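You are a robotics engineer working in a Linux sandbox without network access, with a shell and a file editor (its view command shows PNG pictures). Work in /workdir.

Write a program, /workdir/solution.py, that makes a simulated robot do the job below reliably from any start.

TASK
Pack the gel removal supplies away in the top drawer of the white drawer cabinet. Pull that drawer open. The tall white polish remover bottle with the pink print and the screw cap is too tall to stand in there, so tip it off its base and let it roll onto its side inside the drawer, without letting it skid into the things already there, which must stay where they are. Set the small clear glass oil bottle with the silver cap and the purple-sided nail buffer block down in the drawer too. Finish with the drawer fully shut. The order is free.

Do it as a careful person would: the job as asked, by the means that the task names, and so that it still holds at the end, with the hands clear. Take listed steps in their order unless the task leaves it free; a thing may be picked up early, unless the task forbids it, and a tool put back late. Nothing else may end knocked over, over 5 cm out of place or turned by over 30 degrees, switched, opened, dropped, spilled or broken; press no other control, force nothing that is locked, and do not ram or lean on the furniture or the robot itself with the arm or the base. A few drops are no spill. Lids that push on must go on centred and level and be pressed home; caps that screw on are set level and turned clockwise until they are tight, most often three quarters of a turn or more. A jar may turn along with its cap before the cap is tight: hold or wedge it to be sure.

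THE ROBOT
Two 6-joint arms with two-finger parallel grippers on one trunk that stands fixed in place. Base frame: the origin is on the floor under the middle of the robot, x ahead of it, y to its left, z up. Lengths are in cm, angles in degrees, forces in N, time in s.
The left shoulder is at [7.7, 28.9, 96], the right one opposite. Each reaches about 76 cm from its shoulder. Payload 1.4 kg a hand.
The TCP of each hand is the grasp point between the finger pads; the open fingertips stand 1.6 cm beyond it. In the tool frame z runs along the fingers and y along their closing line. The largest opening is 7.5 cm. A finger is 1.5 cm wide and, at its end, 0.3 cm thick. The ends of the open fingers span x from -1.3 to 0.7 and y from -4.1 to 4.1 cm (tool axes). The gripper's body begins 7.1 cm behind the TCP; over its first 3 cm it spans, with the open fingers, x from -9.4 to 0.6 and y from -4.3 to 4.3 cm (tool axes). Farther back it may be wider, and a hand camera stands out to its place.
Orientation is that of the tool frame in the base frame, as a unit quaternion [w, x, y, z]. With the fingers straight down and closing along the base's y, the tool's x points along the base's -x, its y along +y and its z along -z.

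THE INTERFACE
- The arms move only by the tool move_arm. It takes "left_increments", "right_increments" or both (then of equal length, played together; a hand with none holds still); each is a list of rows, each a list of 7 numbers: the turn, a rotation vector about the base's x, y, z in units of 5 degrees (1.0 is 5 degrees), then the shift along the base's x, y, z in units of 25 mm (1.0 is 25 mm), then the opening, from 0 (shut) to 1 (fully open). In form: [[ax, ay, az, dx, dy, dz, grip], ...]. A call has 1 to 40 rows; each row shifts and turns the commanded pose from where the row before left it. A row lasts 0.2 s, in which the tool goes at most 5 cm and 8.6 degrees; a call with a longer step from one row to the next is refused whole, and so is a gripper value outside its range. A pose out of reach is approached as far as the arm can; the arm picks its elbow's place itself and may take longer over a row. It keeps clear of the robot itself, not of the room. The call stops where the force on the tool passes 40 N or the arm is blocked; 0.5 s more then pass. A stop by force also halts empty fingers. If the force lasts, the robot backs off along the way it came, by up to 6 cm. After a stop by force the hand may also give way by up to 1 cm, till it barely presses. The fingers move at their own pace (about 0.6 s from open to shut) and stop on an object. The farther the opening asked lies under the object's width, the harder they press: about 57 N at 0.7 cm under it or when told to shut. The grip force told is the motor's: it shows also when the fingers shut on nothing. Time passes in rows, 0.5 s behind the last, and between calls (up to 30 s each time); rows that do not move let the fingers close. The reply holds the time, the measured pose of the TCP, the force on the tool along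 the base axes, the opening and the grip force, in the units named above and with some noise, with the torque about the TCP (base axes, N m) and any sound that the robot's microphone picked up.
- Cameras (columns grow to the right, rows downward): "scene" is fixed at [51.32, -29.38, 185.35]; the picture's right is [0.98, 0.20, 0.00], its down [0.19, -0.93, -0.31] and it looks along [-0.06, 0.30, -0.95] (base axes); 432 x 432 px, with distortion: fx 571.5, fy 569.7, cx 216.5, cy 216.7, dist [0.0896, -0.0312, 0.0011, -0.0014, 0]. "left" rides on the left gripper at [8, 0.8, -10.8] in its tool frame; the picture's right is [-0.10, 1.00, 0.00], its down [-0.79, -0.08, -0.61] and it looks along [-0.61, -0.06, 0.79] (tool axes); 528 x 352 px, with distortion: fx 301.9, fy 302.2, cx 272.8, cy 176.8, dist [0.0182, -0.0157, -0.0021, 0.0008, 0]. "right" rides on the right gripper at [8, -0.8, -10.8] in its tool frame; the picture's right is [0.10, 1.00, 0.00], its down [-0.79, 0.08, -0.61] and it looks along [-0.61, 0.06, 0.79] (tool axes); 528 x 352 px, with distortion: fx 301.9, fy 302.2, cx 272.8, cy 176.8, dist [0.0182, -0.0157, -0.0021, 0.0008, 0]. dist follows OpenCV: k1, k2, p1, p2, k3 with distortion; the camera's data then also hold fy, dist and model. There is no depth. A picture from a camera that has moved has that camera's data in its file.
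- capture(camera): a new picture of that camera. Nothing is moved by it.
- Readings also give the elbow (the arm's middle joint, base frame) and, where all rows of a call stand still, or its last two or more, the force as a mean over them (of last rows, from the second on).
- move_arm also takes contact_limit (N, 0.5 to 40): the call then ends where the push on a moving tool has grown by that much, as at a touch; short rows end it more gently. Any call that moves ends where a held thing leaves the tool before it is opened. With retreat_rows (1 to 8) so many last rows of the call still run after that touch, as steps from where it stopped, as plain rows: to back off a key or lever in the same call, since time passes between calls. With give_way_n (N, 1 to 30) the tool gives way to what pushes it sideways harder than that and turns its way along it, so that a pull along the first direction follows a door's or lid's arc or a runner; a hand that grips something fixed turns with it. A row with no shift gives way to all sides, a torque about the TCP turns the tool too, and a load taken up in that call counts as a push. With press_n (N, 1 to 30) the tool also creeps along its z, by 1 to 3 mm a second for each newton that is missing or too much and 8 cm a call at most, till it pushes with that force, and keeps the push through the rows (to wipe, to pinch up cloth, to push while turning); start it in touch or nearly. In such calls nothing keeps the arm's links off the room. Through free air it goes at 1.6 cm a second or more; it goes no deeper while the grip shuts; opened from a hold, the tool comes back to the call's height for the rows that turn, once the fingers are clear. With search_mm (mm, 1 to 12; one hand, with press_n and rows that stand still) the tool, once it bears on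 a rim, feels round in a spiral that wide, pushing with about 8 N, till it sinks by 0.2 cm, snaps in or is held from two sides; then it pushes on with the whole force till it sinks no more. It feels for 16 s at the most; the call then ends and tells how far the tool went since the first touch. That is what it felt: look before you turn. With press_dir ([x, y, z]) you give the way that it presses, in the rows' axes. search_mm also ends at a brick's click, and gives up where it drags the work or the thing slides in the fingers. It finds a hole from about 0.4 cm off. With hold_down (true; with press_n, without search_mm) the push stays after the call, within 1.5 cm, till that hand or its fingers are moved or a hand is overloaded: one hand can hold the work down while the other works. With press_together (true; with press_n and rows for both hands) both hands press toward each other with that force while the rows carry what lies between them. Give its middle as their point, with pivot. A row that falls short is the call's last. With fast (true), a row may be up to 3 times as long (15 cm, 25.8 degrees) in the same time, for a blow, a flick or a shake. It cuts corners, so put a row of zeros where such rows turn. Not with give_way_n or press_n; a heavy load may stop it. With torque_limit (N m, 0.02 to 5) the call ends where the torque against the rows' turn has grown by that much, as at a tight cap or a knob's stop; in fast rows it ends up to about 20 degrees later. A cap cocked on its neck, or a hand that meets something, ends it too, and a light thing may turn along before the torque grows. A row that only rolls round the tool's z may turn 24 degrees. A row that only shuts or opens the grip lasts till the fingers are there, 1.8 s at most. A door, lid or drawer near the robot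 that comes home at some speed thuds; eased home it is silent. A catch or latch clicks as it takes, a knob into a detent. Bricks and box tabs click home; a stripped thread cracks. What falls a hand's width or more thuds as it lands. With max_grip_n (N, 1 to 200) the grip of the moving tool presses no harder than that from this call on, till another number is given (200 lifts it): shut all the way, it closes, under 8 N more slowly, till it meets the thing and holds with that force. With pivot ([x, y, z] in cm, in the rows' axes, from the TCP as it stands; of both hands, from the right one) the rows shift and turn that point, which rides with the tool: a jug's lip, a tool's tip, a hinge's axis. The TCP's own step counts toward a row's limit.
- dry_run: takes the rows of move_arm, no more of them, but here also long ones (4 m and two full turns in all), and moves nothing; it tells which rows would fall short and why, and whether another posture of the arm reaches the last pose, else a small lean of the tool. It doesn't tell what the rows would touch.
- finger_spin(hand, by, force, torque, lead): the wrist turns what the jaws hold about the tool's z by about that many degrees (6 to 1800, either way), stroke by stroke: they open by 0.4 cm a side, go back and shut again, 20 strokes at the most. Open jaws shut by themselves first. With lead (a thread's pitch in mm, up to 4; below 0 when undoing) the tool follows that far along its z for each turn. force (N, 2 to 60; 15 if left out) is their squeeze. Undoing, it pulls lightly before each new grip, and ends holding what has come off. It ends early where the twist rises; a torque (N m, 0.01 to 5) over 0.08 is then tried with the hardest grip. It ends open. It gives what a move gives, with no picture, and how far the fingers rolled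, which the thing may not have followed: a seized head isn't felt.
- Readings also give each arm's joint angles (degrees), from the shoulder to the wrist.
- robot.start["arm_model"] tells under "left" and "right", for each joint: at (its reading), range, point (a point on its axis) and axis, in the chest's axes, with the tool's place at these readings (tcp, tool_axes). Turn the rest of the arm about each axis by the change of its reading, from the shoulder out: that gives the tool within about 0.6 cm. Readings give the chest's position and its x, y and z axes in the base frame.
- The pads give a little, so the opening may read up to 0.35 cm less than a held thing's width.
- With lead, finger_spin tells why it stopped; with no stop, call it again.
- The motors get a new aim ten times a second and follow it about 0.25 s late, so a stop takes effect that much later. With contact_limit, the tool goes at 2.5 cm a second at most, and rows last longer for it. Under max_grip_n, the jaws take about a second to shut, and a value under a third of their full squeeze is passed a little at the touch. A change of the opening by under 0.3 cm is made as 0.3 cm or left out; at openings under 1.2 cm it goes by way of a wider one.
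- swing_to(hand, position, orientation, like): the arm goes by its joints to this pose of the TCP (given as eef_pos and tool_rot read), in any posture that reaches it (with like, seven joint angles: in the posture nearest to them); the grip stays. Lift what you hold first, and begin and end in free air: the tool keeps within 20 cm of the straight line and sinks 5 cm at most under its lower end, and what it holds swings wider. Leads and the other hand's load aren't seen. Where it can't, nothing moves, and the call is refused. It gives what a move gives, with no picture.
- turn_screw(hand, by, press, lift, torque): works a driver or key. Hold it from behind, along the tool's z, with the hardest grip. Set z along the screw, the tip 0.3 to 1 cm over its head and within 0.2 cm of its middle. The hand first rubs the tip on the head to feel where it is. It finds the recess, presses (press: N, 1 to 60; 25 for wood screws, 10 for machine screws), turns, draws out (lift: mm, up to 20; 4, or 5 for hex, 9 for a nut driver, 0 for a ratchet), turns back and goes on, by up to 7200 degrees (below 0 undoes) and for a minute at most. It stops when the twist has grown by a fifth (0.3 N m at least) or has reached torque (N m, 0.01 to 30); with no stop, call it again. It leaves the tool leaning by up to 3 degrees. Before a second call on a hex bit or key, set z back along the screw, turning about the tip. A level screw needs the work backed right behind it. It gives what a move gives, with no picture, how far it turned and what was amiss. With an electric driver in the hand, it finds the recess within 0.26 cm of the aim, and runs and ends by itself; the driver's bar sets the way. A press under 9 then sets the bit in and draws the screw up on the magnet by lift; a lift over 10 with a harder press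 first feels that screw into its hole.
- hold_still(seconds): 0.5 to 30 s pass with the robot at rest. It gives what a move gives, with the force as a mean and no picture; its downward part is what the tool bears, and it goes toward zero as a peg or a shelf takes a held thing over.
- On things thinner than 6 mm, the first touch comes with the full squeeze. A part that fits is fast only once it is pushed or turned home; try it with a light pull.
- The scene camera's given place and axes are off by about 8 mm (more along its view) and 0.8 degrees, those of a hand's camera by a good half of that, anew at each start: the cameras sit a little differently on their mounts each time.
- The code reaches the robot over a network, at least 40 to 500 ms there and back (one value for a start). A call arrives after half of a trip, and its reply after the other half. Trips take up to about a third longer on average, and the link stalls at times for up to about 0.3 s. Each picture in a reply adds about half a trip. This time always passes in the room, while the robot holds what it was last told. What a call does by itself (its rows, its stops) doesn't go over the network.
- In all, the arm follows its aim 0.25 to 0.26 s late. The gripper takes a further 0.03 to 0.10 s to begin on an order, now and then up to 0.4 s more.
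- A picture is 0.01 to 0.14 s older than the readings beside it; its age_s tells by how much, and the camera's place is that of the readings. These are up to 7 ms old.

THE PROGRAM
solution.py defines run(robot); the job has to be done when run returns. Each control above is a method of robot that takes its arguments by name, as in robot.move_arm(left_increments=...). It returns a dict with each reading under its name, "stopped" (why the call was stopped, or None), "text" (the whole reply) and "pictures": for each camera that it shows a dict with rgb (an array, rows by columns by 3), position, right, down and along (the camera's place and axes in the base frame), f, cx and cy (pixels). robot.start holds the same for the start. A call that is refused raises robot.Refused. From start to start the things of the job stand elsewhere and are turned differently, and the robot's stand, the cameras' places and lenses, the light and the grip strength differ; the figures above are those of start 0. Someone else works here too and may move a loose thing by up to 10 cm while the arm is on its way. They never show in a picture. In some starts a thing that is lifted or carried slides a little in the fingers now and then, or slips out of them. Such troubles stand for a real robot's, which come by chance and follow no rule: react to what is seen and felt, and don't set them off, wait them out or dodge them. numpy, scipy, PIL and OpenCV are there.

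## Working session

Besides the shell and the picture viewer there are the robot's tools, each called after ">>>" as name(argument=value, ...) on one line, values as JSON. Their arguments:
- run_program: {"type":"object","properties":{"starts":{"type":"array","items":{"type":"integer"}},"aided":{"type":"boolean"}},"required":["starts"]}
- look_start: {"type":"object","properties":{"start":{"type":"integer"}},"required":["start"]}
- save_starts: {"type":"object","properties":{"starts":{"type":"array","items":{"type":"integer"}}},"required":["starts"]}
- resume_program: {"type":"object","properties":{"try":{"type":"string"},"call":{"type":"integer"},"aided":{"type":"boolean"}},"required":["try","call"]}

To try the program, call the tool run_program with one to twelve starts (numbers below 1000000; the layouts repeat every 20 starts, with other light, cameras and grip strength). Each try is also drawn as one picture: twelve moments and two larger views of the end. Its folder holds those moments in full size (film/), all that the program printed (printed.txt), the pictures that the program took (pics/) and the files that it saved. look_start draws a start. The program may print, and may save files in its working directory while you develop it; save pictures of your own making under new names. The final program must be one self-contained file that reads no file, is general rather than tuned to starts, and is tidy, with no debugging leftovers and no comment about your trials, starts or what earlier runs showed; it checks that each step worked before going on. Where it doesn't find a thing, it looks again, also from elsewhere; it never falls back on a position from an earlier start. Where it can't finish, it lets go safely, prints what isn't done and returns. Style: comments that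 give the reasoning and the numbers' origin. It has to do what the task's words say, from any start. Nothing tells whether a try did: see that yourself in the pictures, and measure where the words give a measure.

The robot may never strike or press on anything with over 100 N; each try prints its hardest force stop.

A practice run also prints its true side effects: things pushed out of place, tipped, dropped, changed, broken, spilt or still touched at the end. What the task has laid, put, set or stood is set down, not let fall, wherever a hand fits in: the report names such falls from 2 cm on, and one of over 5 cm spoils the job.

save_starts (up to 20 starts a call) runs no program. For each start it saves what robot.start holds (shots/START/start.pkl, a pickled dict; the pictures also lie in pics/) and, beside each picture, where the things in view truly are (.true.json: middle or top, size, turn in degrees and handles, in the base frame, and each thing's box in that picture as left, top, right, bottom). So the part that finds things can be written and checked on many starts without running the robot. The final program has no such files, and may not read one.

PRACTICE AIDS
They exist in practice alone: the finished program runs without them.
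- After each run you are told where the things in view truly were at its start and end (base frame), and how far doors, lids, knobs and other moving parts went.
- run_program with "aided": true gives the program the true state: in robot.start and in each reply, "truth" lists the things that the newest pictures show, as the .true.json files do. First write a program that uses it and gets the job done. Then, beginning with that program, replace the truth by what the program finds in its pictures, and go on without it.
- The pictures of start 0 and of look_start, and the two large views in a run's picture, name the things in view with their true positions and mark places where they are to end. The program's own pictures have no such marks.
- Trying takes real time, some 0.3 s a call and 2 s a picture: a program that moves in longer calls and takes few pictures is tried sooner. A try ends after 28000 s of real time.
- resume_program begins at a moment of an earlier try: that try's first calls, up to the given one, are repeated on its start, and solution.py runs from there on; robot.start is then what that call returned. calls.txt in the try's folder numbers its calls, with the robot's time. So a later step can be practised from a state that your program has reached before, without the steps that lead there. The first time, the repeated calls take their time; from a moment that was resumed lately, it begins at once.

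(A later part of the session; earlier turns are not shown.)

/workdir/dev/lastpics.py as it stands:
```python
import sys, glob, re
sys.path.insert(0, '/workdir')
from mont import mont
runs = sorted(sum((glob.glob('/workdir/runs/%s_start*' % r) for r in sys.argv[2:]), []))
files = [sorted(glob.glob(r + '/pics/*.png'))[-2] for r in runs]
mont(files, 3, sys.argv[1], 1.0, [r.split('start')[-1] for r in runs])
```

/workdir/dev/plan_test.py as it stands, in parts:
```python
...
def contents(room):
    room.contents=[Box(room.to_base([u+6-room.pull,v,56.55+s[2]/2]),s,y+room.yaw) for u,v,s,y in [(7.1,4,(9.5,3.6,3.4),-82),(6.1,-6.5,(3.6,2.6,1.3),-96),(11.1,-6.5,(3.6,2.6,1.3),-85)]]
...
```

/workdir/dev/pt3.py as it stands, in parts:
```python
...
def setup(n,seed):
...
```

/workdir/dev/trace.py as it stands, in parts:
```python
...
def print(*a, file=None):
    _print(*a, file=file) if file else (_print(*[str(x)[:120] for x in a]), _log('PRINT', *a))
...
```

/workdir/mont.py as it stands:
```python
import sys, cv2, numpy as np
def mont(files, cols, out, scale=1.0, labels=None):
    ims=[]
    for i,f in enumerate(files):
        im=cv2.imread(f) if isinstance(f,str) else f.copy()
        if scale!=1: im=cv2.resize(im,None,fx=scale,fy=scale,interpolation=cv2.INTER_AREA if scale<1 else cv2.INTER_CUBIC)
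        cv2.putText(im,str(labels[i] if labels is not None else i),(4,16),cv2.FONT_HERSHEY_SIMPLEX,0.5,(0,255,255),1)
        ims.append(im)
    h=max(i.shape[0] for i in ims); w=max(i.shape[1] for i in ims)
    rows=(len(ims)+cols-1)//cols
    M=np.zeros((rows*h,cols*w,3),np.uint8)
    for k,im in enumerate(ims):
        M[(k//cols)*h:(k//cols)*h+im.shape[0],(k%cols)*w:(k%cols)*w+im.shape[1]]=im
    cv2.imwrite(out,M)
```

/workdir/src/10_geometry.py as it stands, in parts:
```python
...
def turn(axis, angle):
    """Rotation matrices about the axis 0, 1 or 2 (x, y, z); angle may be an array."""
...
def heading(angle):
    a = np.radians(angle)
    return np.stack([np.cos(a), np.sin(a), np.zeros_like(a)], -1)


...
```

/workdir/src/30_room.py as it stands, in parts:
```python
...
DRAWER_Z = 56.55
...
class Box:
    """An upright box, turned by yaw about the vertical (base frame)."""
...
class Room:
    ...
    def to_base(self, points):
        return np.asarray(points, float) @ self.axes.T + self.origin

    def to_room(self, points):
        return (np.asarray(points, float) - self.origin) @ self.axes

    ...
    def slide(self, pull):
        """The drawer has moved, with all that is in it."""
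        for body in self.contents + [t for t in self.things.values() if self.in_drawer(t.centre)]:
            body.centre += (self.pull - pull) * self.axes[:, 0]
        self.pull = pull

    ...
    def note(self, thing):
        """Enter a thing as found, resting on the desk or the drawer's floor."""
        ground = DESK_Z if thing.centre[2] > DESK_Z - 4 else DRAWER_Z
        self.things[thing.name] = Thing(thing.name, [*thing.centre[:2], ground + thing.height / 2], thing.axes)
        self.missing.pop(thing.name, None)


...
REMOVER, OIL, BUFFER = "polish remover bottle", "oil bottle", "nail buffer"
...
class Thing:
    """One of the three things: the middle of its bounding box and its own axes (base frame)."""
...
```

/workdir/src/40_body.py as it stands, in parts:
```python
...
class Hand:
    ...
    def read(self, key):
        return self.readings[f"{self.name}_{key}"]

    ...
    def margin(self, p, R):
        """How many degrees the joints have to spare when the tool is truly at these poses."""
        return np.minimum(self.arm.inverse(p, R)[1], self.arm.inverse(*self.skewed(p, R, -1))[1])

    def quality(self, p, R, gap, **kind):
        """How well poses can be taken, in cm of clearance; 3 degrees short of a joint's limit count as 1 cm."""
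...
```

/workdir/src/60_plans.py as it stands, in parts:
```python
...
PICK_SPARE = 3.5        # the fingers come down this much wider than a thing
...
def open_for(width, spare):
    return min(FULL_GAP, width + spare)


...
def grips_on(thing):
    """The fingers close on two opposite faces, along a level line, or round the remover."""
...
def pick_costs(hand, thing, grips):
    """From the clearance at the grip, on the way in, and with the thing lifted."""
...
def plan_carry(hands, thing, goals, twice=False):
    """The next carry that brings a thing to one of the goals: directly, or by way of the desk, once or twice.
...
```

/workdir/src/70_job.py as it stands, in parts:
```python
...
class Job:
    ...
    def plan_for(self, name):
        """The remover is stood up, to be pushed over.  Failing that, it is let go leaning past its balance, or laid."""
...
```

View /workdir/runs/061_start1005/film.png

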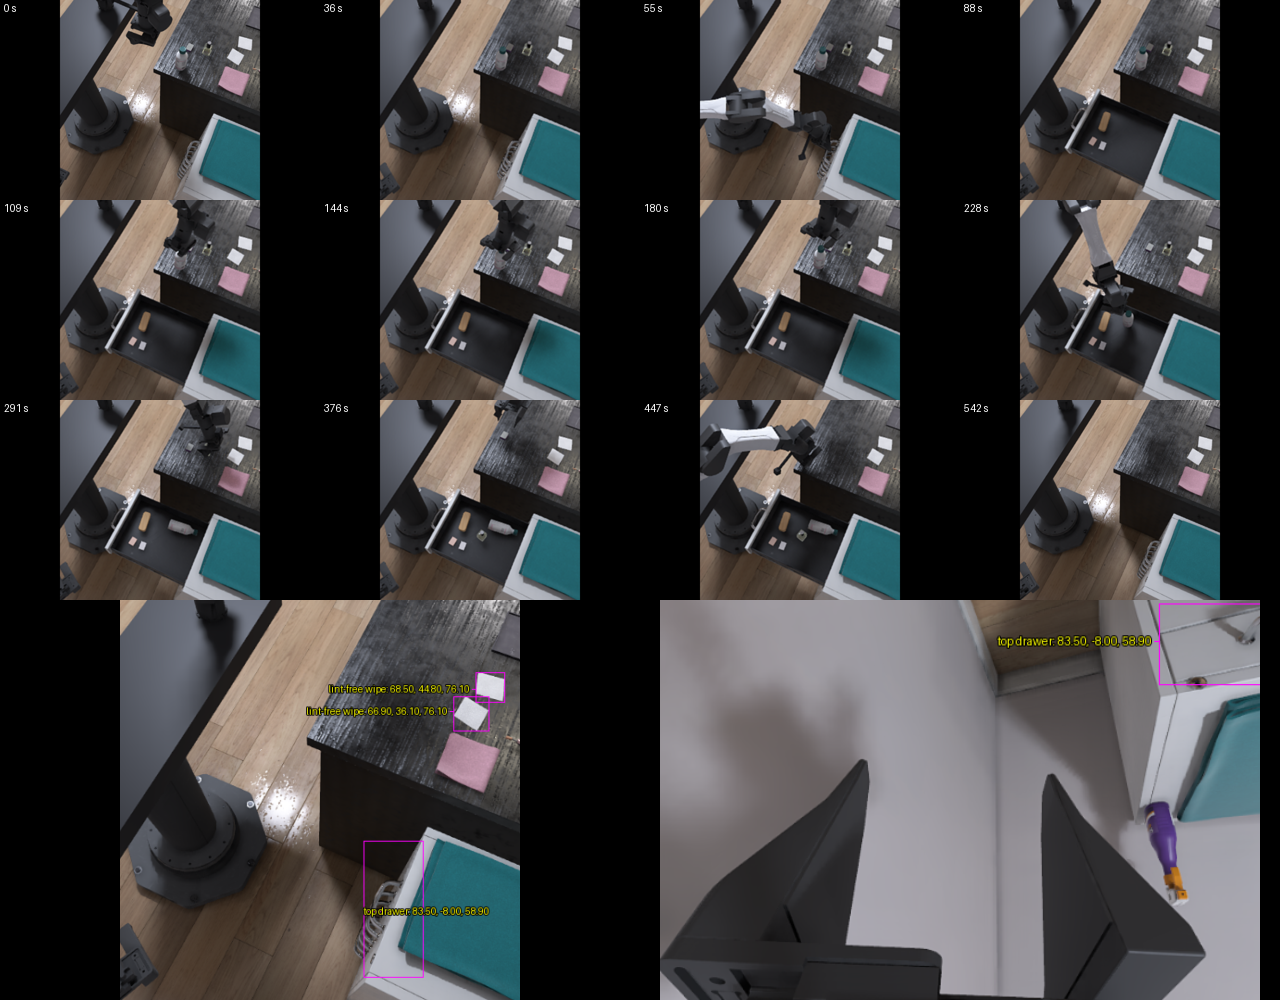

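```bash
cd /workdir; python dev/lastpics.py view/last062.png 062; ls runs/062_start1018/pics/*.png | xargs -n1 basename | tr '\n' ' '
```

```text
000_left.png 000_right.png 000_scene.png 004_left.png 008_right.png 011_right.png 015_left.png 020_right.png 047_right.png 051_left.png 054_left.png 084_right.png 091_right.png 095_left.png 097_left.png 126_right.png 128_right.png 156_right.png 160_left.png 162_left.png 187_right.png 189_right.png 200_right.png 203_right.png 206_left.png 209_right.png 213_right.png 216_right.png 220_left.png 222_left.png 224_left.png 227_left.png 232_right.png 235_right.png 239_right.png 242_left.png 244_left.png 246_left.png 250_left.png 270_right.png 
```

View /workdir/view/last062.png

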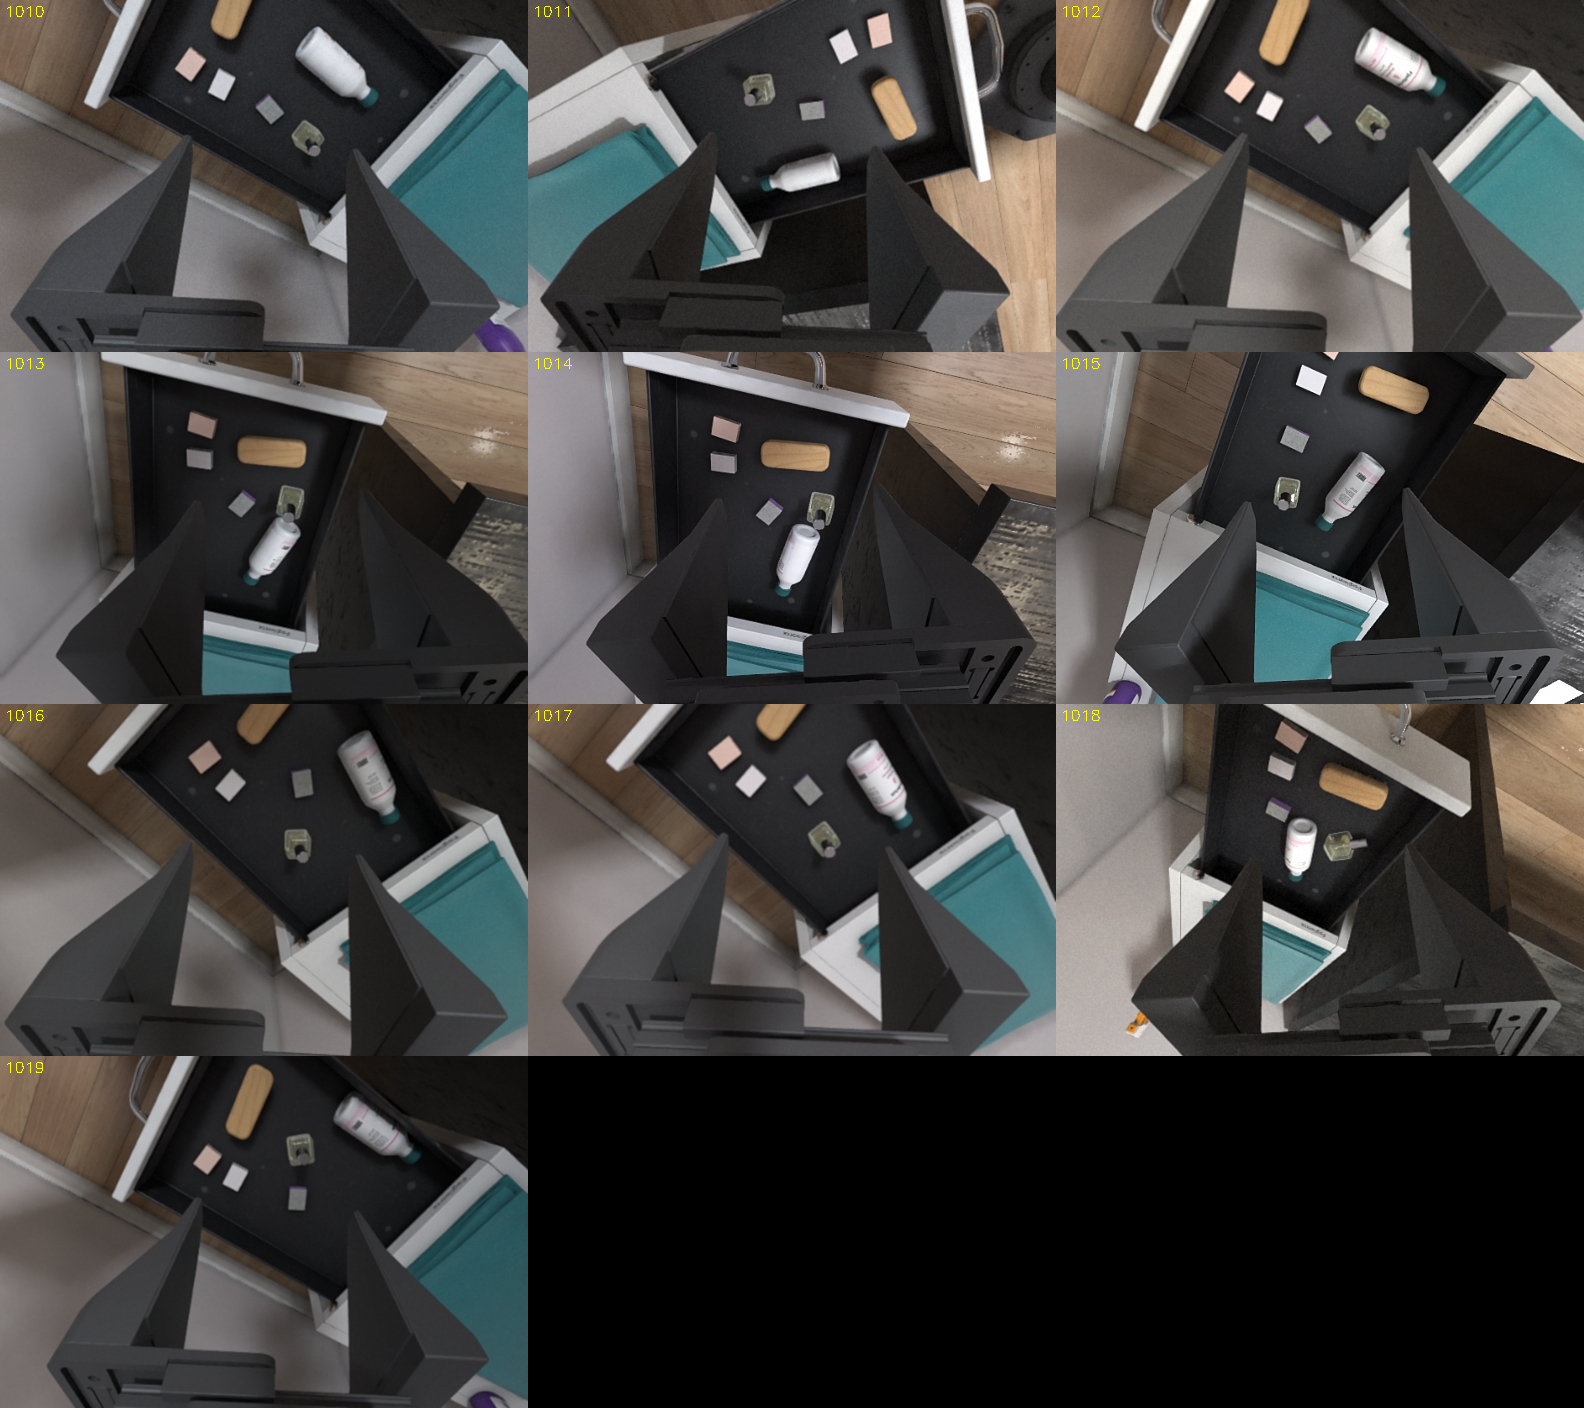

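```bash
cd /workdir && cat src/60_plans.py
```

```text
# --------------------------------------------------------------------------
# Choosing grips, places and paths.  Every plan has a cost; the cheapest is
# taken, and one that can't be carried out costs infinitely much.  Costs only
# rank plans: 1 is about the worth of 1 cm of clearance or 40 degrees of tilt.
# --------------------------------------------------------------------------

FINGERTIP = 1.6         # the fingertips stand this far beyond the TCP
STAND_OFF = 9.0         # a thing is looked at from this far back along the fingers
HANDLE_GAP = 3.6        # round the 1.2 cm bar; the far finger still fits between bar and drawer front
HANDLE_CLEAR = 3.5      # drawn back by this much, the fingertips are clear of the bar
RELAY = 2.0             # the cost of setting a thing down on the way
PICK_SPARE = 3.5        # the fingers come down this much wider than a thing
FORK_GAP = 1.7          # well under the 2.8 cm of the remover's cap


def risk(clearance, wanted=3.0, least=0.7):
    """The cost of having little room.  The hand is placed to about 0.5 cm."""
    return np.where(clearance > least, np.maximum(wanted - clearance, 0) ** 2, np.inf)


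def open_for(width, spare):
    return min(FULL_GAP, width + spare)


class Grips:
    """Candidate poses of the tool on a thing, with the width gripped and a cost for each."""

    def __init__(self, p, tilt, towards, width, cost, aside=0.0):
        self.R = turn(2, towards) @ turn(0, aside) @ leaning(tilt, 0.0)
        self.p, self.width = np.broadcast_to(p, (len(tilt), 3)), np.broadcast_to(width, len(tilt))
        # The trailing camera looks 22 degrees flatter than the fingers, and a flat view tells the range badly.
        self.cost = cost + np.maximum(tilt - 35, 0) / 8


def grips_on(thing):
    """The fingers close on two opposite faces, along a level line, or round the remover."""
    foot = thing.centre - UP * thing.height / 2
    if thing.name == REMOVER and not thing.lying:
        # On the straight wall, just under the shoulder; the cap then stays short of the palm.
        tilt, towards = grid(range(0, 61, 5), range(-180, 180, 15))
        return Grips(foot + 8.0 * UP, tilt, towards, 4.8, (tilt / 50) ** 2)
    box = thing.box()
    if thing.name == OIL and not thing.lying:
        # On two faces of the glass, which leaves the cap alone; so low that all of the pads bear on it.
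        tilt, quarter = grid(range(-20, 51, 5), range(4))
        return Grips(foot + 2.7 * UP, tilt, box.yaw + 90 * quarter, 3.5, (tilt / 40) ** 2)
    if thing.lying:
        # A lying bottle is taken across, best where an upright one is taken.  The round remover also
        # lets the hand lean aside, to reach farther, till at 20 degrees the lower fingertip meets the desk.
        heights, asides = ((8.0, 5.5), range(-20, 21, 10)) if thing.name == REMOVER else ([2.7], [0])
        tilt, half, height, aside = grid(range(-50, 61, 5), range(2), heights, asides)
        axis = thing.axes[:, 2]
        towards = bearing(axis) + 180 * half
        over = (turn(2, towards) @ turn(0, aside))[:, :, 2]
        p = thing.centre + (height[:, None] - thing.size[2] / 2) * axis + 0.5 * over
        cost = (tilt / 60) ** 2 + (aside / 12) ** 2 + (heights[0] - height) / 3
        return Grips(p, tilt, towards, thing.size[0], cost, aside)
    tilt, quarter = grid(range(-20, 46, 5), range(4))
    width = 2 * box.half[(quarter.astype(int) + 1) % 2]
    # The fingertips go down to the desk.  A leaning finger's lowest corner is its trailing one
    # (0.7 cm from the TCP) or its leading one (1.3 cm); the pads' middle is put over the buffer's.
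    t = np.radians(tilt)
    lowest = FINGERTIP * np.cos(t) + np.maximum(0.7 * np.sin(t), -1.3 * np.sin(t))
    behind = 1.0 * np.sin(t) + 0.3 * np.cos(t)
    p = foot + lowest[:, None] * UP - behind[:, None] * heading(box.yaw + 90 * quarter)
    return Grips(p, tilt, box.yaw + 90 * quarter, width, (tilt / 30) ** 2 + (width - 2.7) / 3)


def pick_costs(hand, thing, grips):
    """From the clearance at the grip, on the way in, and with the thing lifted."""
    gap = open_for(grips.width.max(), PICK_SPARE - hand.room.leeway)
    free = np.full(len(grips.R), np.inf)
    for offset in (0.0, -0.5 * STAND_OFF * grips.R[:, :, 2], -STAND_OFF * grips.R[:, :, 2], 5.0 * UP):
        live = free > 0
        there = hand.quality((grips.p + offset)[live], grips.R[live], gap, without=[thing.name], graze=True)
        free[live] = np.minimum(free[live], there)
    # The two arms may differ by 2 or 3 cm on where a thing is, so some reach is kept in hand.
    outwards = unit((thing.centre - hand.arm.foot) * (1, 1, 0))
    lacking = sum(hand.margin(grips.p + far * outwards, grips.R) <= 0 for far in (1, 2, 3))
    return risk(free) + grips.cost + 0.6 * lacking


def raising(hand, thing, p, R):
    """A turn about the closing line, as far as the arm allows, that lets the camera look down on a grip.

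    In a flat view, a lying bottle shows end-on and looks like a standing one.
    """
    tilt = -np.degrees(np.arcsin(R[2, 0]))
    for raised in turn(1, np.arange(tilt - 22, 10, -5)) if thing.lying else []:
        if hand.quality(p - np.outer((STAND_OFF, 4.0), (R @ raised)[:, 2]), (R @ raised)[None], FULL_GAP,
                        without=[thing.name], graze=True).min() > 1.0:
            return raised
    return np.eye(3)


class Places:
    """Candidate poses of a thing that is set down with its middle over some spots, and a cost for each.

    A bottle may lean towards some bearings: on its base's edge, or at 90 degrees on its side.
    """

    def __init__(self, name, spots, cost, lean=0.0, towards=range(-180, 180, 15)):
        index, way, spin = grid(np.flatnonzero(np.isfinite(cost)), towards, range(0, 360, 90) if lean else [0])
        self.name, self.cost, self.lean = name, cost[index.astype(int)], lean
        self.centre = spots[index.astype(int)] + UP * (np.abs(turn(1, lean)[2]) @ SIZE[name]) / 2
        self.axes = turn(2, way) @ turn(1, lean) @ turn(2, spin)

    def thing(self, i):
        return Thing(self.name, self.centre[i], self.axes[i])


def footroom(room, name, feet):
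    """Free space round a thing that stands at these spots."""
    radius = SIZE[name][0] / 2 if name == REMOVER else np.hypot(*SIZE[name][:2]) / 2
    return np.min([b.distance(feet + 1.0 * UP) for b in room.obstacles(without=[name])], 0) - radius


def room_to_fall(room, feet):
    """Free space round the remover as it falls from these spots towards the cabinet.

    It turns about the far edge of its base, and its cap has to pass under the cabinet's upper rail.
    """
    radius, _, height = np.array(SIZE[REMOVER]) / [2, 2, 1]
    ahead = FRONT_U - room.to_room(feet)[..., 0] - radius
    rail = np.hypot(np.maximum(ahead, 0), GAP_TOP_Z - DRAWER_Z) - np.hypot(height, radius + 1.4)
    lane = feet[..., None, :] + np.arange(-1, 16, 2.0)[:, None] * room.axes[:, 0] + 1.0 * UP
    others = room.contents + [t.box() for name, t in room.things.items() if name != REMOVER]
    return np.min([b.distance(lane).min(-1) - radius for b in others] + [rail + 0.5], 0)


def drawer_places(room, name, lean=0.0):
    """Spots on the free floor of the open drawer."""
    u, v = grid(np.arange(INSIDE_U - room.pull + 3, FRONT_U - 3, 1.5), np.arange(-10.5, 10.6, 1.5))
    feet = room.to_base(np.c_[u, v, np.full(len(u), DRAWER_Z)])
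    free = footroom(room, name, feet)
    if name != REMOVER:
        return Places(name, feet, risk(free, 3.5, 1.2) / 2)
    # The bottle is to lie along the drawer, for so it can't roll when the drawer moves,
    # and to one side, which leaves room for the other things.
    cost = risk(np.minimum(free, room_to_fall(room, feet)), 3.5, 1.2) + np.abs(np.abs(v) - 7.0) / 4
    if lean:
        ahead = np.sin(np.radians(lean)) * SIZE[name][2] / 2
        return Places(name, feet + ahead * room.axes[:, 0], cost, lean, [room.yaw])
    return Places(name, feet, cost)


def desk_places(room, name, lean=0.0):
    """Spots on the bare part of the desk, best near its corner by the cabinet, which both arms reach."""
    u, v = grid((4.5, 6.5, 9, 12, 16, 20, 24), (5, 6.5, 9, 12, 16, 20, 25, 30, 35))
    feet = room.to_base(np.c_[DESK_U + u, DESK_V + v, np.full(len(u), DESK_Z)])
    # A tall thing keeps farther from the edges than a flat one, which can't topple off.
    free = np.minimum(footroom(room, name, feet), np.minimum(u, v) - (1.0 if name == BUFFER else 2.7))
    if lean:
        free -= (SIZE[name][2] - SIZE[name][0]) / 2
    return Places(name, feet, risk(free, 4.0, 2.0) + (u + v) / 60, lean, range(-180, 180, 30))


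def put_poses(hand, places, centre, axes, width):
    """Tool poses that put a thing, held as given in the tool's frame, at the places; and their costs."""
    R = places.axes @ axes.T
    p = places.centre - R @ centre
    # A bottle that leans or lies is let go between fingers that stand to its left and right.
    free = np.where((np.abs(R[:, 2, 1]) < 0.3) | (places.lean == 0), np.inf, 0.0)
    for rise in (0.0, 4.0, 9.0):
        live = free > 0
        there = hand.quality(p[live] + rise * UP, R[live], open_for(width, 2.0), without=[places.name], graze=True)
        free[live] = np.minimum(free[live], there)
    return p, R, risk(free) + places.cost


def in_tool(thing, p, R):
    """A thing's middle and axes in the tool's frame.  The round remover's y is taken along the closing line."""
    axes = R.T @ thing.axes
    if thing.name == REMOVER:
        axes = axes @ turn(2, bearing(axes[1]) - 90)
    return R.T @ (thing.centre - p), axes


class Carry:
    """A plan to take a thing with one hand and one of its grips to one of some places.

    end is the thing as it is to rest in the drawer, after this carry or the next.
    """

    def __init__(self, cost=np.inf, hand=None, grips=None, i=None, places=None, end=None):
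        self.cost, self.hand, self.places, self.end = cost, hand, places, end
        if hand:
            self.p, self.R, self.width = grips.p[i], grips.R[i], grips.width[i]


def carries(hand, thing, places, known):
    """For each place, the cheapest way of this hand to bring the thing there: costs, and which of the grips.

    What a place costs depends only on how the thing sits in the fingers; known keeps that between calls.
    """
    grips = grips_on(thing)
    picks = pick_costs(hand, thing, grips)
    costs, chosen = np.full(len(places.cost), np.inf), np.zeros(len(places.cost), int)
    for i in np.flatnonzero(np.isfinite(picks)):
        centre, axes = in_tool(thing, grips.p[i], grips.R[i])
        kind = (hand.name, *np.round(axes[:, 2], 2), *np.round(centre, 1), grips.width[i])
        if kind not in known:
            known[kind] = put_poses(hand, places, centre, axes, grips.width[i])[2]
        better = picks[i] + known[kind] < costs
        costs[better], chosen[better] = picks[i] + known[kind][better], i
    return costs, chosen, grips


def plan_direct(hands, thing, places, known):
    """The cheapest single carry of a thing to one of the places."""
    best = Carry()
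    for hand in hands:
        costs, chosen, grips = carries(hand, thing, places, known)
        if costs.size and costs.min() < best.cost:
            j = costs.argmin()
            best = Carry(costs[j], hand, grips, chosen[j], places, places.thing(j))
    return best


def plan_carry(hands, thing, goals, twice=False):
    """The next carry that brings a thing to one of the goals: directly, or by way of the desk, once or twice.

    On the desk it can be handed to the other arm, taken with another grip, turned round or stood up.
    """
    known = {}
    best = plan_direct(hands, thing, goals, known)
    for hand, lean in itertools.product(hands, (0, 90) if thing.lying else (0,)):
        if best.cost < RELAY + 0.5:
            break
        stops = desk_places(hand.room, thing.name, lean)
        costs, chosen, grips = carries(hand, thing, stops, {})
        ways = bearing(stops.axes[:, :, 2 if lean else 0]).round() % (360 if lean else SYMMETRY[thing.name])
        looks = np.c_[stops.centre, ways]
        for _ in range(150):
            # The search for a way with two stops is slow, so it tries each bearing once and takes the first.
            if not costs.size or costs.min() + RELAY >= best.cost or twice and best.hand:
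                break
            j = costs.argmin()
            alike = np.abs(looks - looks[j]).max(1) < 0.1
            there = stops.thing(j)
            onwards = plan_carry(hands, there, goals) if twice else plan_direct(hands, there, goals, known)
            if costs[j] + RELAY + onwards.cost < best.cost:
                stop = copy.copy(stops)
                stop.cost = np.where(alike, 0.0, stops.cost + 5.0)
                best = Carry(costs[j] + RELAY + onwards.cost, hand, grips, chosen[j], stop, onwards.end)
            costs[ways == ways[j] if twice else alike] = np.inf
    return best


def preceded(p, R, offset):
    """Paths with one more pose before them, from which they are begun."""
    return np.concatenate([(p[:, 0] + offset)[:, None], p], 1), np.concatenate([R[:, :1], R], 1)


def plan_pull(hand):
    """How this hand can draw the drawer out: cost, and tool poses from short of the handle to open.

    One finger goes behind the bar and one before it.  The tool leans forward to
    reach the shut drawer and rises about the bar as it comes near the robot.
    """
    room = hand.room
    pull, first, last, roll, aside = grid(range(26, 38), range(25, 60, 5), (5, 12, 20, 30), (-90, 90), (-20, 0, 20))
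    out = room.pull + np.linspace(0, 1, 9) * (pull[:, None] - room.pull)
    tilt = first[:, None] + out / pull[:, None] * (last - first)[:, None]
    R = leaning(tilt, room.yaw, roll[:, None]) @ turn(1, aside[:, None])
    p = room.to_base([0, 0, HANDLE_Z]) - out[..., None] * room.axes[:, 0]
    p, R = preceded(p, R, -8.0 * R[:, 0, :, 2])
    free = hand.quality(p, R, HANDLE_GAP, without=["drawer"], graze=True).min(1)
    # The aim runs ahead of the dragging drawer, and the hand has to come off the bar.
    for beyond in (2.0 * room.axes[:, 0], HANDLE_CLEAR * R[:, -1, :, 2]):
        free = np.minimum(free, hand.quality(p[:, -1] - beyond, R[:, -1], HANDLE_GAP, without=["drawer"]))
    # The farther out, the more free floor; 37 cm stays well short of the runners' end.
    cost = risk(free, 1.8, 0.4) + (37 - pull) / 3
    cost += np.abs(aside) / 15 + np.abs(first - 35) / 20 + np.abs(last - 20) / 30
    i = cost.argmin()
    return cost[i], p[i], R[i]


def plan_tip(hand):
    """How this hand can push the standing remover over: cost, and tool poses from over it to past its balance.

    The fingers, a little open, are a fork for the cap: it can't slide off to the side, so the bottle
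    falls straight along the drawer.  It is past its balance when the cap has gone about 5 cm.
    The cap's near side rises as the bottle tips.  The fork rises faster, for its friction would
    otherwise hold that side down, and the base would slide on the smooth floor.
    """
    room = hand.room
    cap = room.things[REMOVER].centre + (SIZE[REMOVER][2] / 2 - 1.0) * UP
    tilt, = grid(range(10, 61, 5))
    R = leaning(tilt, room.yaw)
    # The fingers' slanted edges touch, 1 cm up from their ends.
    touch = cap - 1.1 * room.axes[:, 0] - R @ [-1.9, 0.0, 0.6]
    p = touch[:, None] + np.array([(-2.5, 0, -1.3), (-1.0, 0, -1.3), (2.5, 0, 0.4), (7.0, 0, 0.4)]) @ room.axes.T
    p, R = preceded(p, np.repeat(R[:, None], 4, 1), 6.0 * UP - 2.0 * room.axes[:, 0])
    R[:, 0] = leaning(np.minimum(tilt, 22), room.yaw)       # steep enough for the camera to see the bottle's base
    cost = risk(hand.quality(p, R, FORK_GAP, without=[REMOVER]).min(1)) + np.abs(tilt - 40) / 30
    i = cost.argmin()
    return cost[i], p[i], R[i]


def plan_push(hand):
    """How this hand can push the drawer in: cost, and tool poses from over its handle to its catch.

    The shut fingers press on the front, over the handle, where nothing can hook them on leaving.
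    """
    room = hand.room
    first, last, roll, aside = grid((15, 25, 35, 45), range(30, 71, 10), range(-90, 91, 30), (-6, 0, 6))
    u = FRONT_U - np.linspace(room.pull + 2.5, CATCH, 9)
    R = leaning(last[:, None] + (u - FRONT_U) / 38 * (last - first)[:, None], room.yaw, roll[:, None])
    tips = room.to_base(np.stack(np.broadcast_arrays(u, aside[:, None], HANDLE_Z + 3.0), -1))
    p, R = preceded(tips - R @ [-0.3, 0.0, FINGERTIP], R, 4.0 * UP)
    # The front is meant to be touched, so the arm is checked as if it stayed 2 cm short of it.
    free = hand.quality(p[:, 2:] - 2.0 * room.axes[:, 0], R[:, 2:], 0.0, without=["drawer"]).min(1)
    free = np.minimum(free, hand.quality(p[:, :2], R[:, :2], 0.0).min(1))
    # To press the drawer home, the soft arm has to aim some cm beyond it.
    beyond = p[:, -1, None] + (CATCH + np.arange(4.0))[:, None] * room.axes[:, 0]
    lacking = (hand.margin(beyond, R[:, -1, None]) <= 0).sum(1)
    cost = risk(free, 2.0, 0.4) + lacking ** 2 / 2 + np.abs(aside) / 20 + np.abs(last - 40) / 30
    i = cost.argmin()
    return cost[i], p[i], R[i]


def plan_view(hand, points, along, distance):
    """A pose from which the hand's camera sees points, as nearly along a direction as it can: cost and pose."""
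    target = np.mean(points, 0)
    tilt, towards, roll, reach, high = grid(range(-10, 61, 10), range(-180, 180, 15), (-60, -30, 0, 30, 60),
                                            distance * np.array([0.7, 0.85, 1.0, 1.2]), (6, 15))
    R = leaning(tilt, towards, roll)
    # The fingers fill the picture's lower part, so the target is put some degrees over the camera's axis.
    sight = apply(R @ turn(1, high), hand.camera.axes[:, 2])
    eye = target - reach[:, None] * sight
    p = eye - R @ hand.camera.eye
    cost = np.degrees(np.arccos(np.clip(sight @ unit(along), -1, 1))) / 10 + np.abs(reach / distance - 1) * 3
    seen = hand.camera.shows(hand.camera.project((points - p[:, None]) @ R))
    cost += np.abs(roll) / 90 + 8 * (1 - seen.mean(1)) + np.where(hand.margin(p, R) > 7, 0, np.inf)
    few = np.argsort(cost)[:600]
    line = eye[few, None] + np.linspace(0, 0.8, 9)[:, None] * (target - eye[few])[:, None]
    hidden = np.min([b.distance(line).min(1) for b in hand.room.supports() + hand.room.fixtures()], 0) < 2.0
    cost = cost[few] + risk(hand.quality(p[few], R[few], FULL_GAP), 4.0, 2.3) + np.where(hidden, np.inf, 0)
    i = few[cost.argmin()]
    return cost.min(), p[i], R[i]
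```

```bash
cd /workdir && cat dev/pt6.py; cat runs/062_start1018/calls.txt | sed -n 183,204p
```

```text
# offline: whole job after a thing has fallen somewhere; args: kind(pol|oil|nai) where(desk|drawer) seeds
from lk import *
exec(open('src/70_job.py').read())
src=open('dev/pt3.py').read(); exec(src[src.index('import json'):src.index('def one')])
G=plan_carry.__globals__; G['find_mount']=lambda v,g:(np.zeros(3),0)
def fall(room,name,where,rng):
    t=room.things.pop(name)
    for _ in range(500):
        a=rng.uniform(0,360); lying=name==REMOVER or name==OIL and rng.uniform()<.7
        if where=='desk':
            far={REMOVER:rng.uniform(6,14),OIL:rng.uniform(2,8),BUFFER:rng.uniform(0,8)}[name]
            c=t.centre+far*heading(a+rng.normal()*25); c[2]=DESK_Z; u,v,_=room.to_room(c)
            if u<DESK_U+1.5 or v<DESK_V+1.5: continue
        else: c=room.to_base([rng.uniform(-20,0),rng.uniform(-8,13),DRAWER_Z])
        x=Thing(name,c,turn(2,a)@turn(1,90*lying)); x.centre[2]+=x.height/2
        pts=x.centre+(np.stack(grid(*[np.linspace(-1,1,7)]*3),-1)*x.size/2)@x.axes.T
        if min(b.distance(pts).min() for b in room.obstacles())>0: break
    room.note(x); return '%s at %s yaw %.0f%s'%(name[:3],room.to_room(x.centre)[:2].round(1),a,' lying'*lying)
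def one(a):
    kind,where,seed=a; n=seed%20; j,rng=setup(n,seed); room=j.room; out=[]; t0=time.process_time()
    name=next(x for x in SIZE if x.startswith(kind))
    c,p,R=min([plan_pull(h) for h in j.hands],key=lambda x:x[0]); room.slide(-room.to_room(p[-1])[0]-.5)
    for u,v,a,b in (17.3,-6.3,4.4,3.4),(13.4,3.9,4.2,10.3),(12.3,-6.3,3.4,4.3):
        room.contents.append(Box(room.to_base([u-room.pull,v,DRAWER_Z+1.75]),(a,b,3.5),room.yaw))
    j.opened=True
    if name!=REMOVER:
        room.note(Thing(REMOVER,room.to_base([30.3-room.pull,rng.uniform(5,11),DRAWER_Z]),room.axes@turn(1,90))); j.set_down.add(REMOVER)
    head=fall(room,name,where,rng)
    def tip():
        t=room.things[REMOVER]; room.note(Thing(REMOVER,t.centre+8*room.axes[:,0],room.axes@turn(1,90)))
    def carry(name,c):
        j.set_down.discard(name); room.leeway=0
        ce,ax=in_tool(room.things.pop(name),c.p,c.R); p,R,cost=put_poses(c.hand,c.places,ce,ax,c.width); t=c.places.thing(cost.argmin()); room.note(t)
        if c.places.lean==35: room.note(Thing(name,t.centre+3*room.axes[:,0],room.axes@turn(1,90)))
        if room.in_drawer(t.centre): j.set_down.add(name)
        out.append('%s %s%s c%.1f'%(name[:3],c.hand.name[0],'' if room.in_drawer(t.centre) else '>desk',c.cost)+(' lean%d'%c.places.lean if c.places.lean else ''))
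    def doubt(name): out.append(name[:3]+' NONE'); j.failures[name]+=2; room.leeway=min(room.leeway+.5,1.5)
    j.tip=tip; j.carry=carry; j.doubt=doubt
    if not os.environ.get('FULL'): j.cost_after=lambda *a:0
    for _ in range(14):
        s=j.next_step()
        if not s: break
        s[1]()
    left=[x[:3] for x in SIZE if not j.packed(x)]
    return bool(left),'%d/%d %s: '%(n,seed,head)+' | '.join(out)+' LEFT %s cpu %.0f'%(left,time.process_time()-t0)
if __name__=='__main__':
    with Pool(2) as P:
        bad=tot=0
        for f,r in P.imap(one,[(sys.argv[1],sys.argv[2],s) for s in eval(sys.argv[3])]):
            tot+=1; bad+=f
            if f or os.environ.get('V'): print(r[:200],flush=True)
        print(sys.argv[1:3],'failed',bad,'of',tot)
183 476.0 s move_arm
184 479.5 s move_arm
185 479.5 s capture
186 484.3 s move_arm
187 484.4 s capture
188 492.0 s move_arm
189 492.0 s capture
190 497.9 s move_arm
191 501.3 s move_arm
192 501.4 s capture
193 506.9 s move_arm
194 512.6 s move_arm
195 515.6 s move_arm
196 515.6 s capture
197 520.9 s move_arm
198 524.6 s move_arm
199 524.7 s capture
200 530.4 s move_arm
201 534.6 s move_arm
202 534.7 s capture
203 542.1 s move_arm
204 545.5 s move_arm
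```

```bash
cd /workdir && python - <<'E'
import sys; sys.path.insert(0,'/workdir')
from mont import mont
r='runs/062_start1018/pics/'
fs=['187_right','189_right','200_right','203_right','213_right','232_right']
mont([r+f+'.png' for f in fs],3,'view/m1018.png',1.0,fs)
E
```

```text
(no output)
```

View /workdir/view/m1018.png

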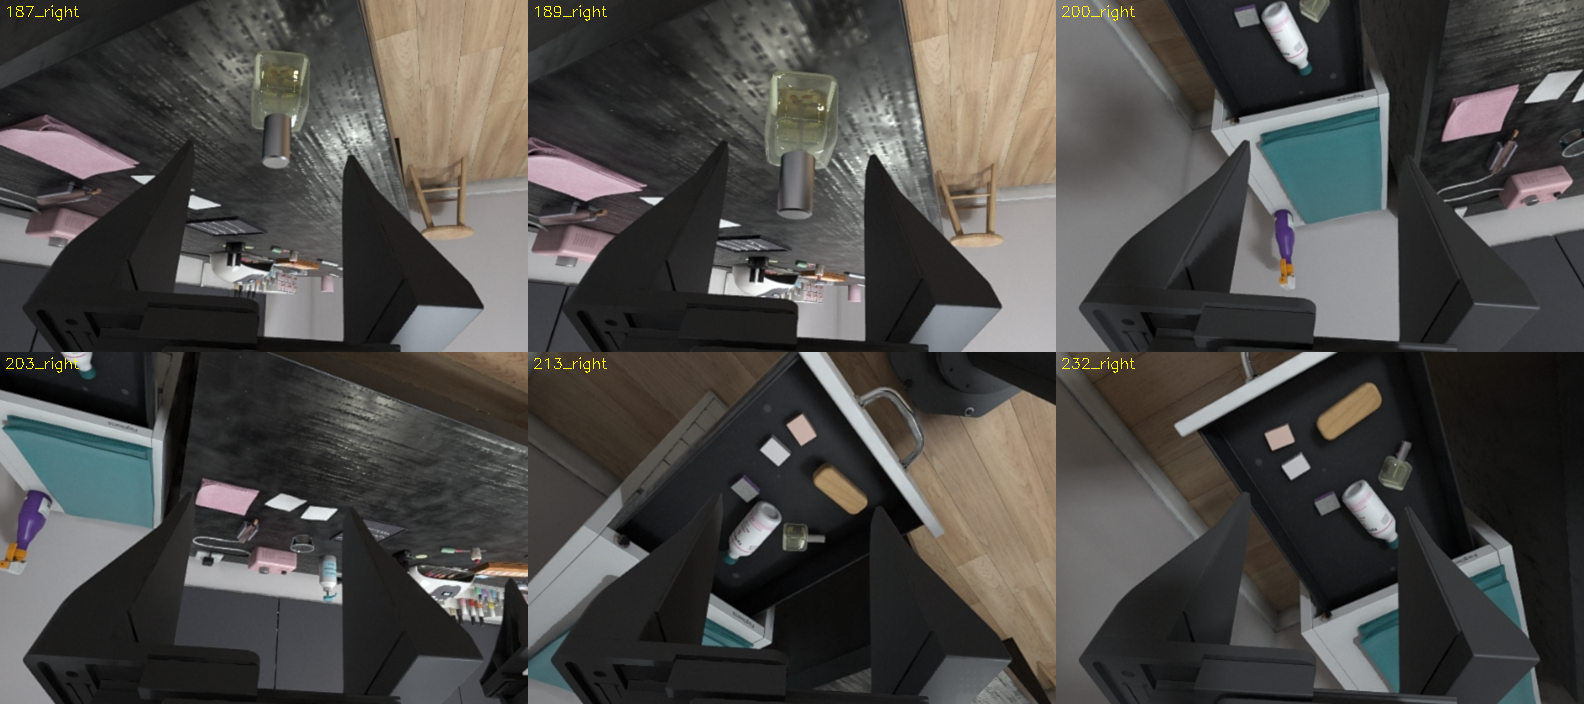

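```bash
cd /workdir && cat dev/lk.py | head -30; sed -n 1,40p dev/pt3.py | cut -c1-220
```

```text
# helpers for look_NN.pkl files
import sys,time,glob,pickle,os; sys.path[:0]=['/workdir/dev','/workdir']
os.chdir('/workdir')
from vis import *
def look(run,n):
    d=pickle.load(open(f'runs/{run}/look_{n:02d}.pkl','rb')); v=View.__new__(View); v.__dict__.update(d['view']); d['v']=v
    if d['room']: d['r']=Room(d['room'][0],d['room'][1]); d['r'].pull=d['room'][2]
    return d
def tile(ims,cols,name):
    h=max(i.shape[0] for i in ims); w=max(i.shape[1] for i in ims)
    ims=[cv2.copyMakeBorder(i,0,h-i.shape[0],0,w-i.shape[1],cv2.BORDER_CONSTANT) for i in ims]
    ims+= [np.zeros_like(ims[0])]*(-len(ims)%cols)
    cv2.imwrite('view/'+name,np.vstack([np.hstack(ims[i:i+cols]) for i in range(0,len(ims),cols)]))
# offline: plan the whole job in every layout, with random skews
from lk import *
exec(open('src/70_job.py').read())
import json
from multiprocessing import Pool
def setup(n,seed):
    s=pickle.load(open(f'shots/{n}/start.pkl','rb')); rng=np.random.default_rng(seed*100+n)
    j=Job(type('R',(),{'start':s})())
    T=[]
    for f in glob.glob(f'shots/{n}/pics/*.true.json'):
        x=json.load(open(f)); T+=x if isinstance(x,list) else next(v for v in x.values() if isinstance(v,list))
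    d=next(x for x in T if x['name']=='top drawer')
    room=Room(np.array(d['handles'][0][:2])+rng.normal(size=2)*.6*bool(seed),bearing(-np.array(d['axis'])))
    j.room=room
    for h in j.hands: h.room=room; h.skew=rng.normal(size=3)*2*bool(seed)
    for name in SIZE:
        t=true_thing(T,name)
        if t: room.note(t)
    return j,rng
def one(a):
    n,seed=a; j,rng=setup(n,seed); room=j.room; out=[]
    def best(plan):
        P=[plan(h) for h in j.hands]; i=np.argmin([x[0] for x in P]); return P[i],HANDS[i][0]
    (c,p,R),h=best(plan_pull); room.slide(-room.to_room(p[-1])[0]-.5); out.append('pull %s %.1f c%.1f t%.0f'%(h,room.pull,c,np.degrees(np.arccos(-R[0,2,2]))))
    for u,v,a,b in (17.3,-6.3,4.4,3.4),(13.4,3.9,4.2,10.3),(12.3,-6.3,3.4,4.3):
        room.contents.append(Box(room.to_base([u-room.pull,v,DRAWER_Z+1.75]),(a,b,3.5),room.yaw))
    j.opened=True
    for _ in range(10):
        todo=[x for x in room.things if not j.packed(x)]
        if not todo: break
        if j.to_be_tipped(REMOVER):
            (c,p,R),h=best(plan_tip); out.append('tip %s c%.1f'%(h,c)); t=room.things[REMOVER]
            room.note(Thing(REMOVER,t.centre+8*room.axes[:,0]+rng.uniform(-3,3)*room.axes[:,1],room.axes@turn(1,90))); continue
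        names=[x for x in todo if x==REMOVER] or todo
        P={x:j.plan_for(x) for x in names}; name=min(names,key=lambda x:P[x].cost+(x==OIL)); c=P[name]
        if not c.hand: out.append(name[:3]+' NONE'); break
        ce,ax=in_tool(room.things.pop(name),c.p,c.R); p,R,cost=put_poses(c.hand,c.places,ce,ax,c.width); t=c.places.thing(cost.argmin()); room.note(t)
        if room.in_drawer(t.centre): j.set_down.add(name)
        out.append('%s %s%s c%.1f'%(name[:3],c.hand.name[0],'' if room.in_drawer(t.centre) else '>desk',c.cost)+(' lean%d'%c.places.lean if c.places.lean else ''))
    (c,p,R),h=best(plan_push); out.append('push %s c%.1f'%(h,c))
```

```bash
cd /workdir && cat > dev/pt7.py <<'E'
from lk import *
exec(open('src/70_job.py').read())
src=open('dev/pt3.py').read(); exec(src[src.index('import json'):src.index('def one')])
G=plan_carry.__globals__; G['find_mount']=lambda v,g:(np.zeros(3),0)
j,rng=setup(18,0); room=j.room; room.slide(35.8); j.opened=True
for u,v,a,b in (17.3,-6.3,4.4,3.4),(13.4,3.9,4.2,10.3),(12.3,-6.3,3.4,4.3):
    room.contents.append(Box(room.to_base([u-room.pull,v,DRAWER_Z+1.75]),(a,b,3.5),room.yaw))
sh=np.array([-35.8,0,0])
room.note(Thing(REMOVER,np.array([94.8,-16.7,58.9])+sh,turn(2,12)@turn(1,90)))
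room.note(Thing(BUFFER,np.array([89.2,-22.9,57.2])+sh,turn(2,90)))
room.note(Thing(OIL,np.array([88.6,-10.5,58.3])+sh+heading(137.),turn(2,137)@turn(1,90)))
t=room.things[OIL]; print(room.to_room(t.centre))
for lee in 0,.5,1,1.5:
    room.leeway=lee
    for h in j.hands:
        g=grips_on(t); c=pick_costs(h,t,g)
        gap=open_for(3.5,PICK_SPARE-lee)
        q=h.quality(g.p,g.R,gap,without=[OIL],graze=True)
        print(lee,h.name,'feasible',np.isfinite(c).sum(),'best q %.2f'%q.max(),g.R[q.argmax()][:,2].round(2),'reach',(h.margin(g.p,g.R)>0).sum(), [ (g.R[i][:,2].round(2),c[i].round(1)) for i in np.flatnonzero(np.isfinite(c))][:4])
    t0=time.time(); c=j.plan_for(OIL); print('plan',c.cost,time.time()-t0)
E
cd dev && python pt7.py
```

```text
[-11.93   8.18  58.3 ]
0 left feasible 0 best q 0.00 [ 0.56 -0.52 -0.64] reach 5 []
0 right feasible 0 best q 0.17 [ 0.31 -0.29 -0.91] reach 24 []
plan inf 0.07059693336486816
0.5 left feasible 0 best q 0.00 [ 0.56 -0.52 -0.64] reach 5 []
0.5 right feasible 1 best q 0.81 [ 0.25 -0.23 -0.94] reach 24 [(array([ 0.25, -0.23, -0.94]), np.float64(5.5))]
plan inf 0.09755825996398926
1 left feasible 0 best q 0.00 [ 0.56 -0.52 -0.64] reach 5 []
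1 right feasible 3 best q 1.30 [ 0.19 -0.18 -0.97] reach 24 [(array([ 0.13, -0.12, -0.98]), np.float64(6.0)), (array([ 0.19, -0.18, -0.97]), np.float64(4.2)), (array([ 0.25, -0.23, -0.94]), np.float64(4.7))]
plan inf 0.13401126861572266
1.5 left feasible 0 best q 0.00 [ 0.56 -0.52 -0.64] reach 5 []
1.5 right feasible 3 best q 1.80 [ 0.13 -0.12 -0.98] reach 24 [(array([ 0.13, -0.12, -0.98]), np.float64(3.3)), (array([ 0.19, -0.18, -0.97]), np.float64(3.1)), (array([ 0.25, -0.23, -0.94]), np.float64(4.7))]
plan inf 0.13292455673217773
```

```bash
cd /workdir/dev && for k in oil nai pol; do timeout 180 python pt6.py $k drawer "range(40)" | cut -c1-170 | tail -22; done
```

```text
5/5 oil at [-0.5  4.1] yaw 243: nai l>desk c3.9 | nai r c1.5 | oil NONE | oil NONE | oil NONE | oil NONE LEFT ['oil'] cpu 11
8/8 oil at [-14.2  -4.7] yaw 319 lying: nai l>desk c4.2 | nai r c2.0 | oil NONE | oil NONE | oil NONE | oil NONE LEFT ['oil'] cpu 10
10/10 oil at [-2.5 -7.2] yaw 233 lying: nai l>desk c2.6 | nai r c0.4 | oil NONE | oil NONE | oil NONE | oil NONE LEFT ['oil'] cpu 13
12/12 oil at [-6.2 11.2] yaw 166 lying: nai l>desk c2.6 | nai r c0.4 | oil NONE | oil NONE | oil NONE | oil NONE LEFT ['oil'] cpu 13
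13/13 oil at [-4.9 -2.2] yaw 282 lying: nai l>desk c6.3 | nai r c3.9 | oil NONE | oil NONE | oil NONE | oil NONE LEFT ['oil'] cpu 16
14/14 oil at [-11.1  11.9] yaw 260: nai l>desk c4.6 | nai r c2.1 | oil NONE | oil NONE | oil NONE | oil NONE LEFT ['oil'] cpu 10
17/17 oil at [-6.4 -2.4] yaw 280 lying: nai l>desk c3.4 | nai r c1.1 | oil NONE | oil NONE | oil NONE | oil NONE LEFT ['oil'] cpu 12
18/18 oil at [-17.8   6. ] yaw 94 lying: nai l>desk c2.9 | nai r c0.4 | oil NONE | oil NONE | oil NONE | oil NONE LEFT ['oil'] cpu 12
1/1 nai at [-3.9  6.3] yaw 81: oil l>desk c2.6 | oil r c0.4 | nai NONE | nai NONE | nai NONE | nai NONE LEFT ['nai'] cpu 9
3/3 nai at [-15.   -2.5] yaw 192: oil l>desk c3.7 | oil r c1.5 | nai NONE | nai NONE | nai NONE | nai NONE LEFT ['nai'] cpu 8
4/4 nai at [-16.1  10.8] yaw 45: oil l>desk c3.0 | oil r c0.8 | nai NONE | nai NONE | nai NONE | nai NONE LEFT ['nai'] cpu 7
7/7 nai at [-6.7 11.3] yaw 87: oil l>desk c4.1 | oil r c1.7 | nai NONE | nai NONE | nai NONE | nai NONE LEFT ['nai'] cpu 8
10/10 nai at [-14.8  10.3] yaw 233: oil l>desk c2.6 | oil r c0.4 | nai NONE | nai NONE | nai NONE | nai NONE LEFT ['nai'] cpu 8
13/13 nai at [-4.3 -6.4] yaw 224: oil l c5.1 | nai NONE | nai NONE | nai NONE | nai NONE LEFT ['nai'] cpu 6
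14/14 nai at [-5.9  1.3] yaw 260: oil l c5.2 | nai NONE | nai NONE | nai NONE | nai NONE LEFT ['nai'] cpu 6
10/30 nai at [-18.8   9.2] yaw 344: oil l>desk c2.8 | oil r c0.6 | nai NONE | nai NONE | nai NONE | nai NONE LEFT ['nai'] cpu 9
12/32 nai at [-1.5 -2.7] yaw 35: oil l>desk c2.6 | oil r c0.4 | nai NONE | nai NONE | nai NONE | nai NONE LEFT ['nai'] cpu 7
13/33 nai at [-17.8   1.4] yaw 58: oil l c3.9 | nai NONE | nai NONE | nai NONE | nai NONE LEFT ['nai'] cpu 7
17/37 nai at [-9.1  5.8] yaw 295: oil l>desk c2.8 | oil r c0.6 | nai NONE | nai NONE | nai NONE | nai NONE LEFT ['nai'] cpu 8
['nai', 'drawer'] failed 11 of 40
```

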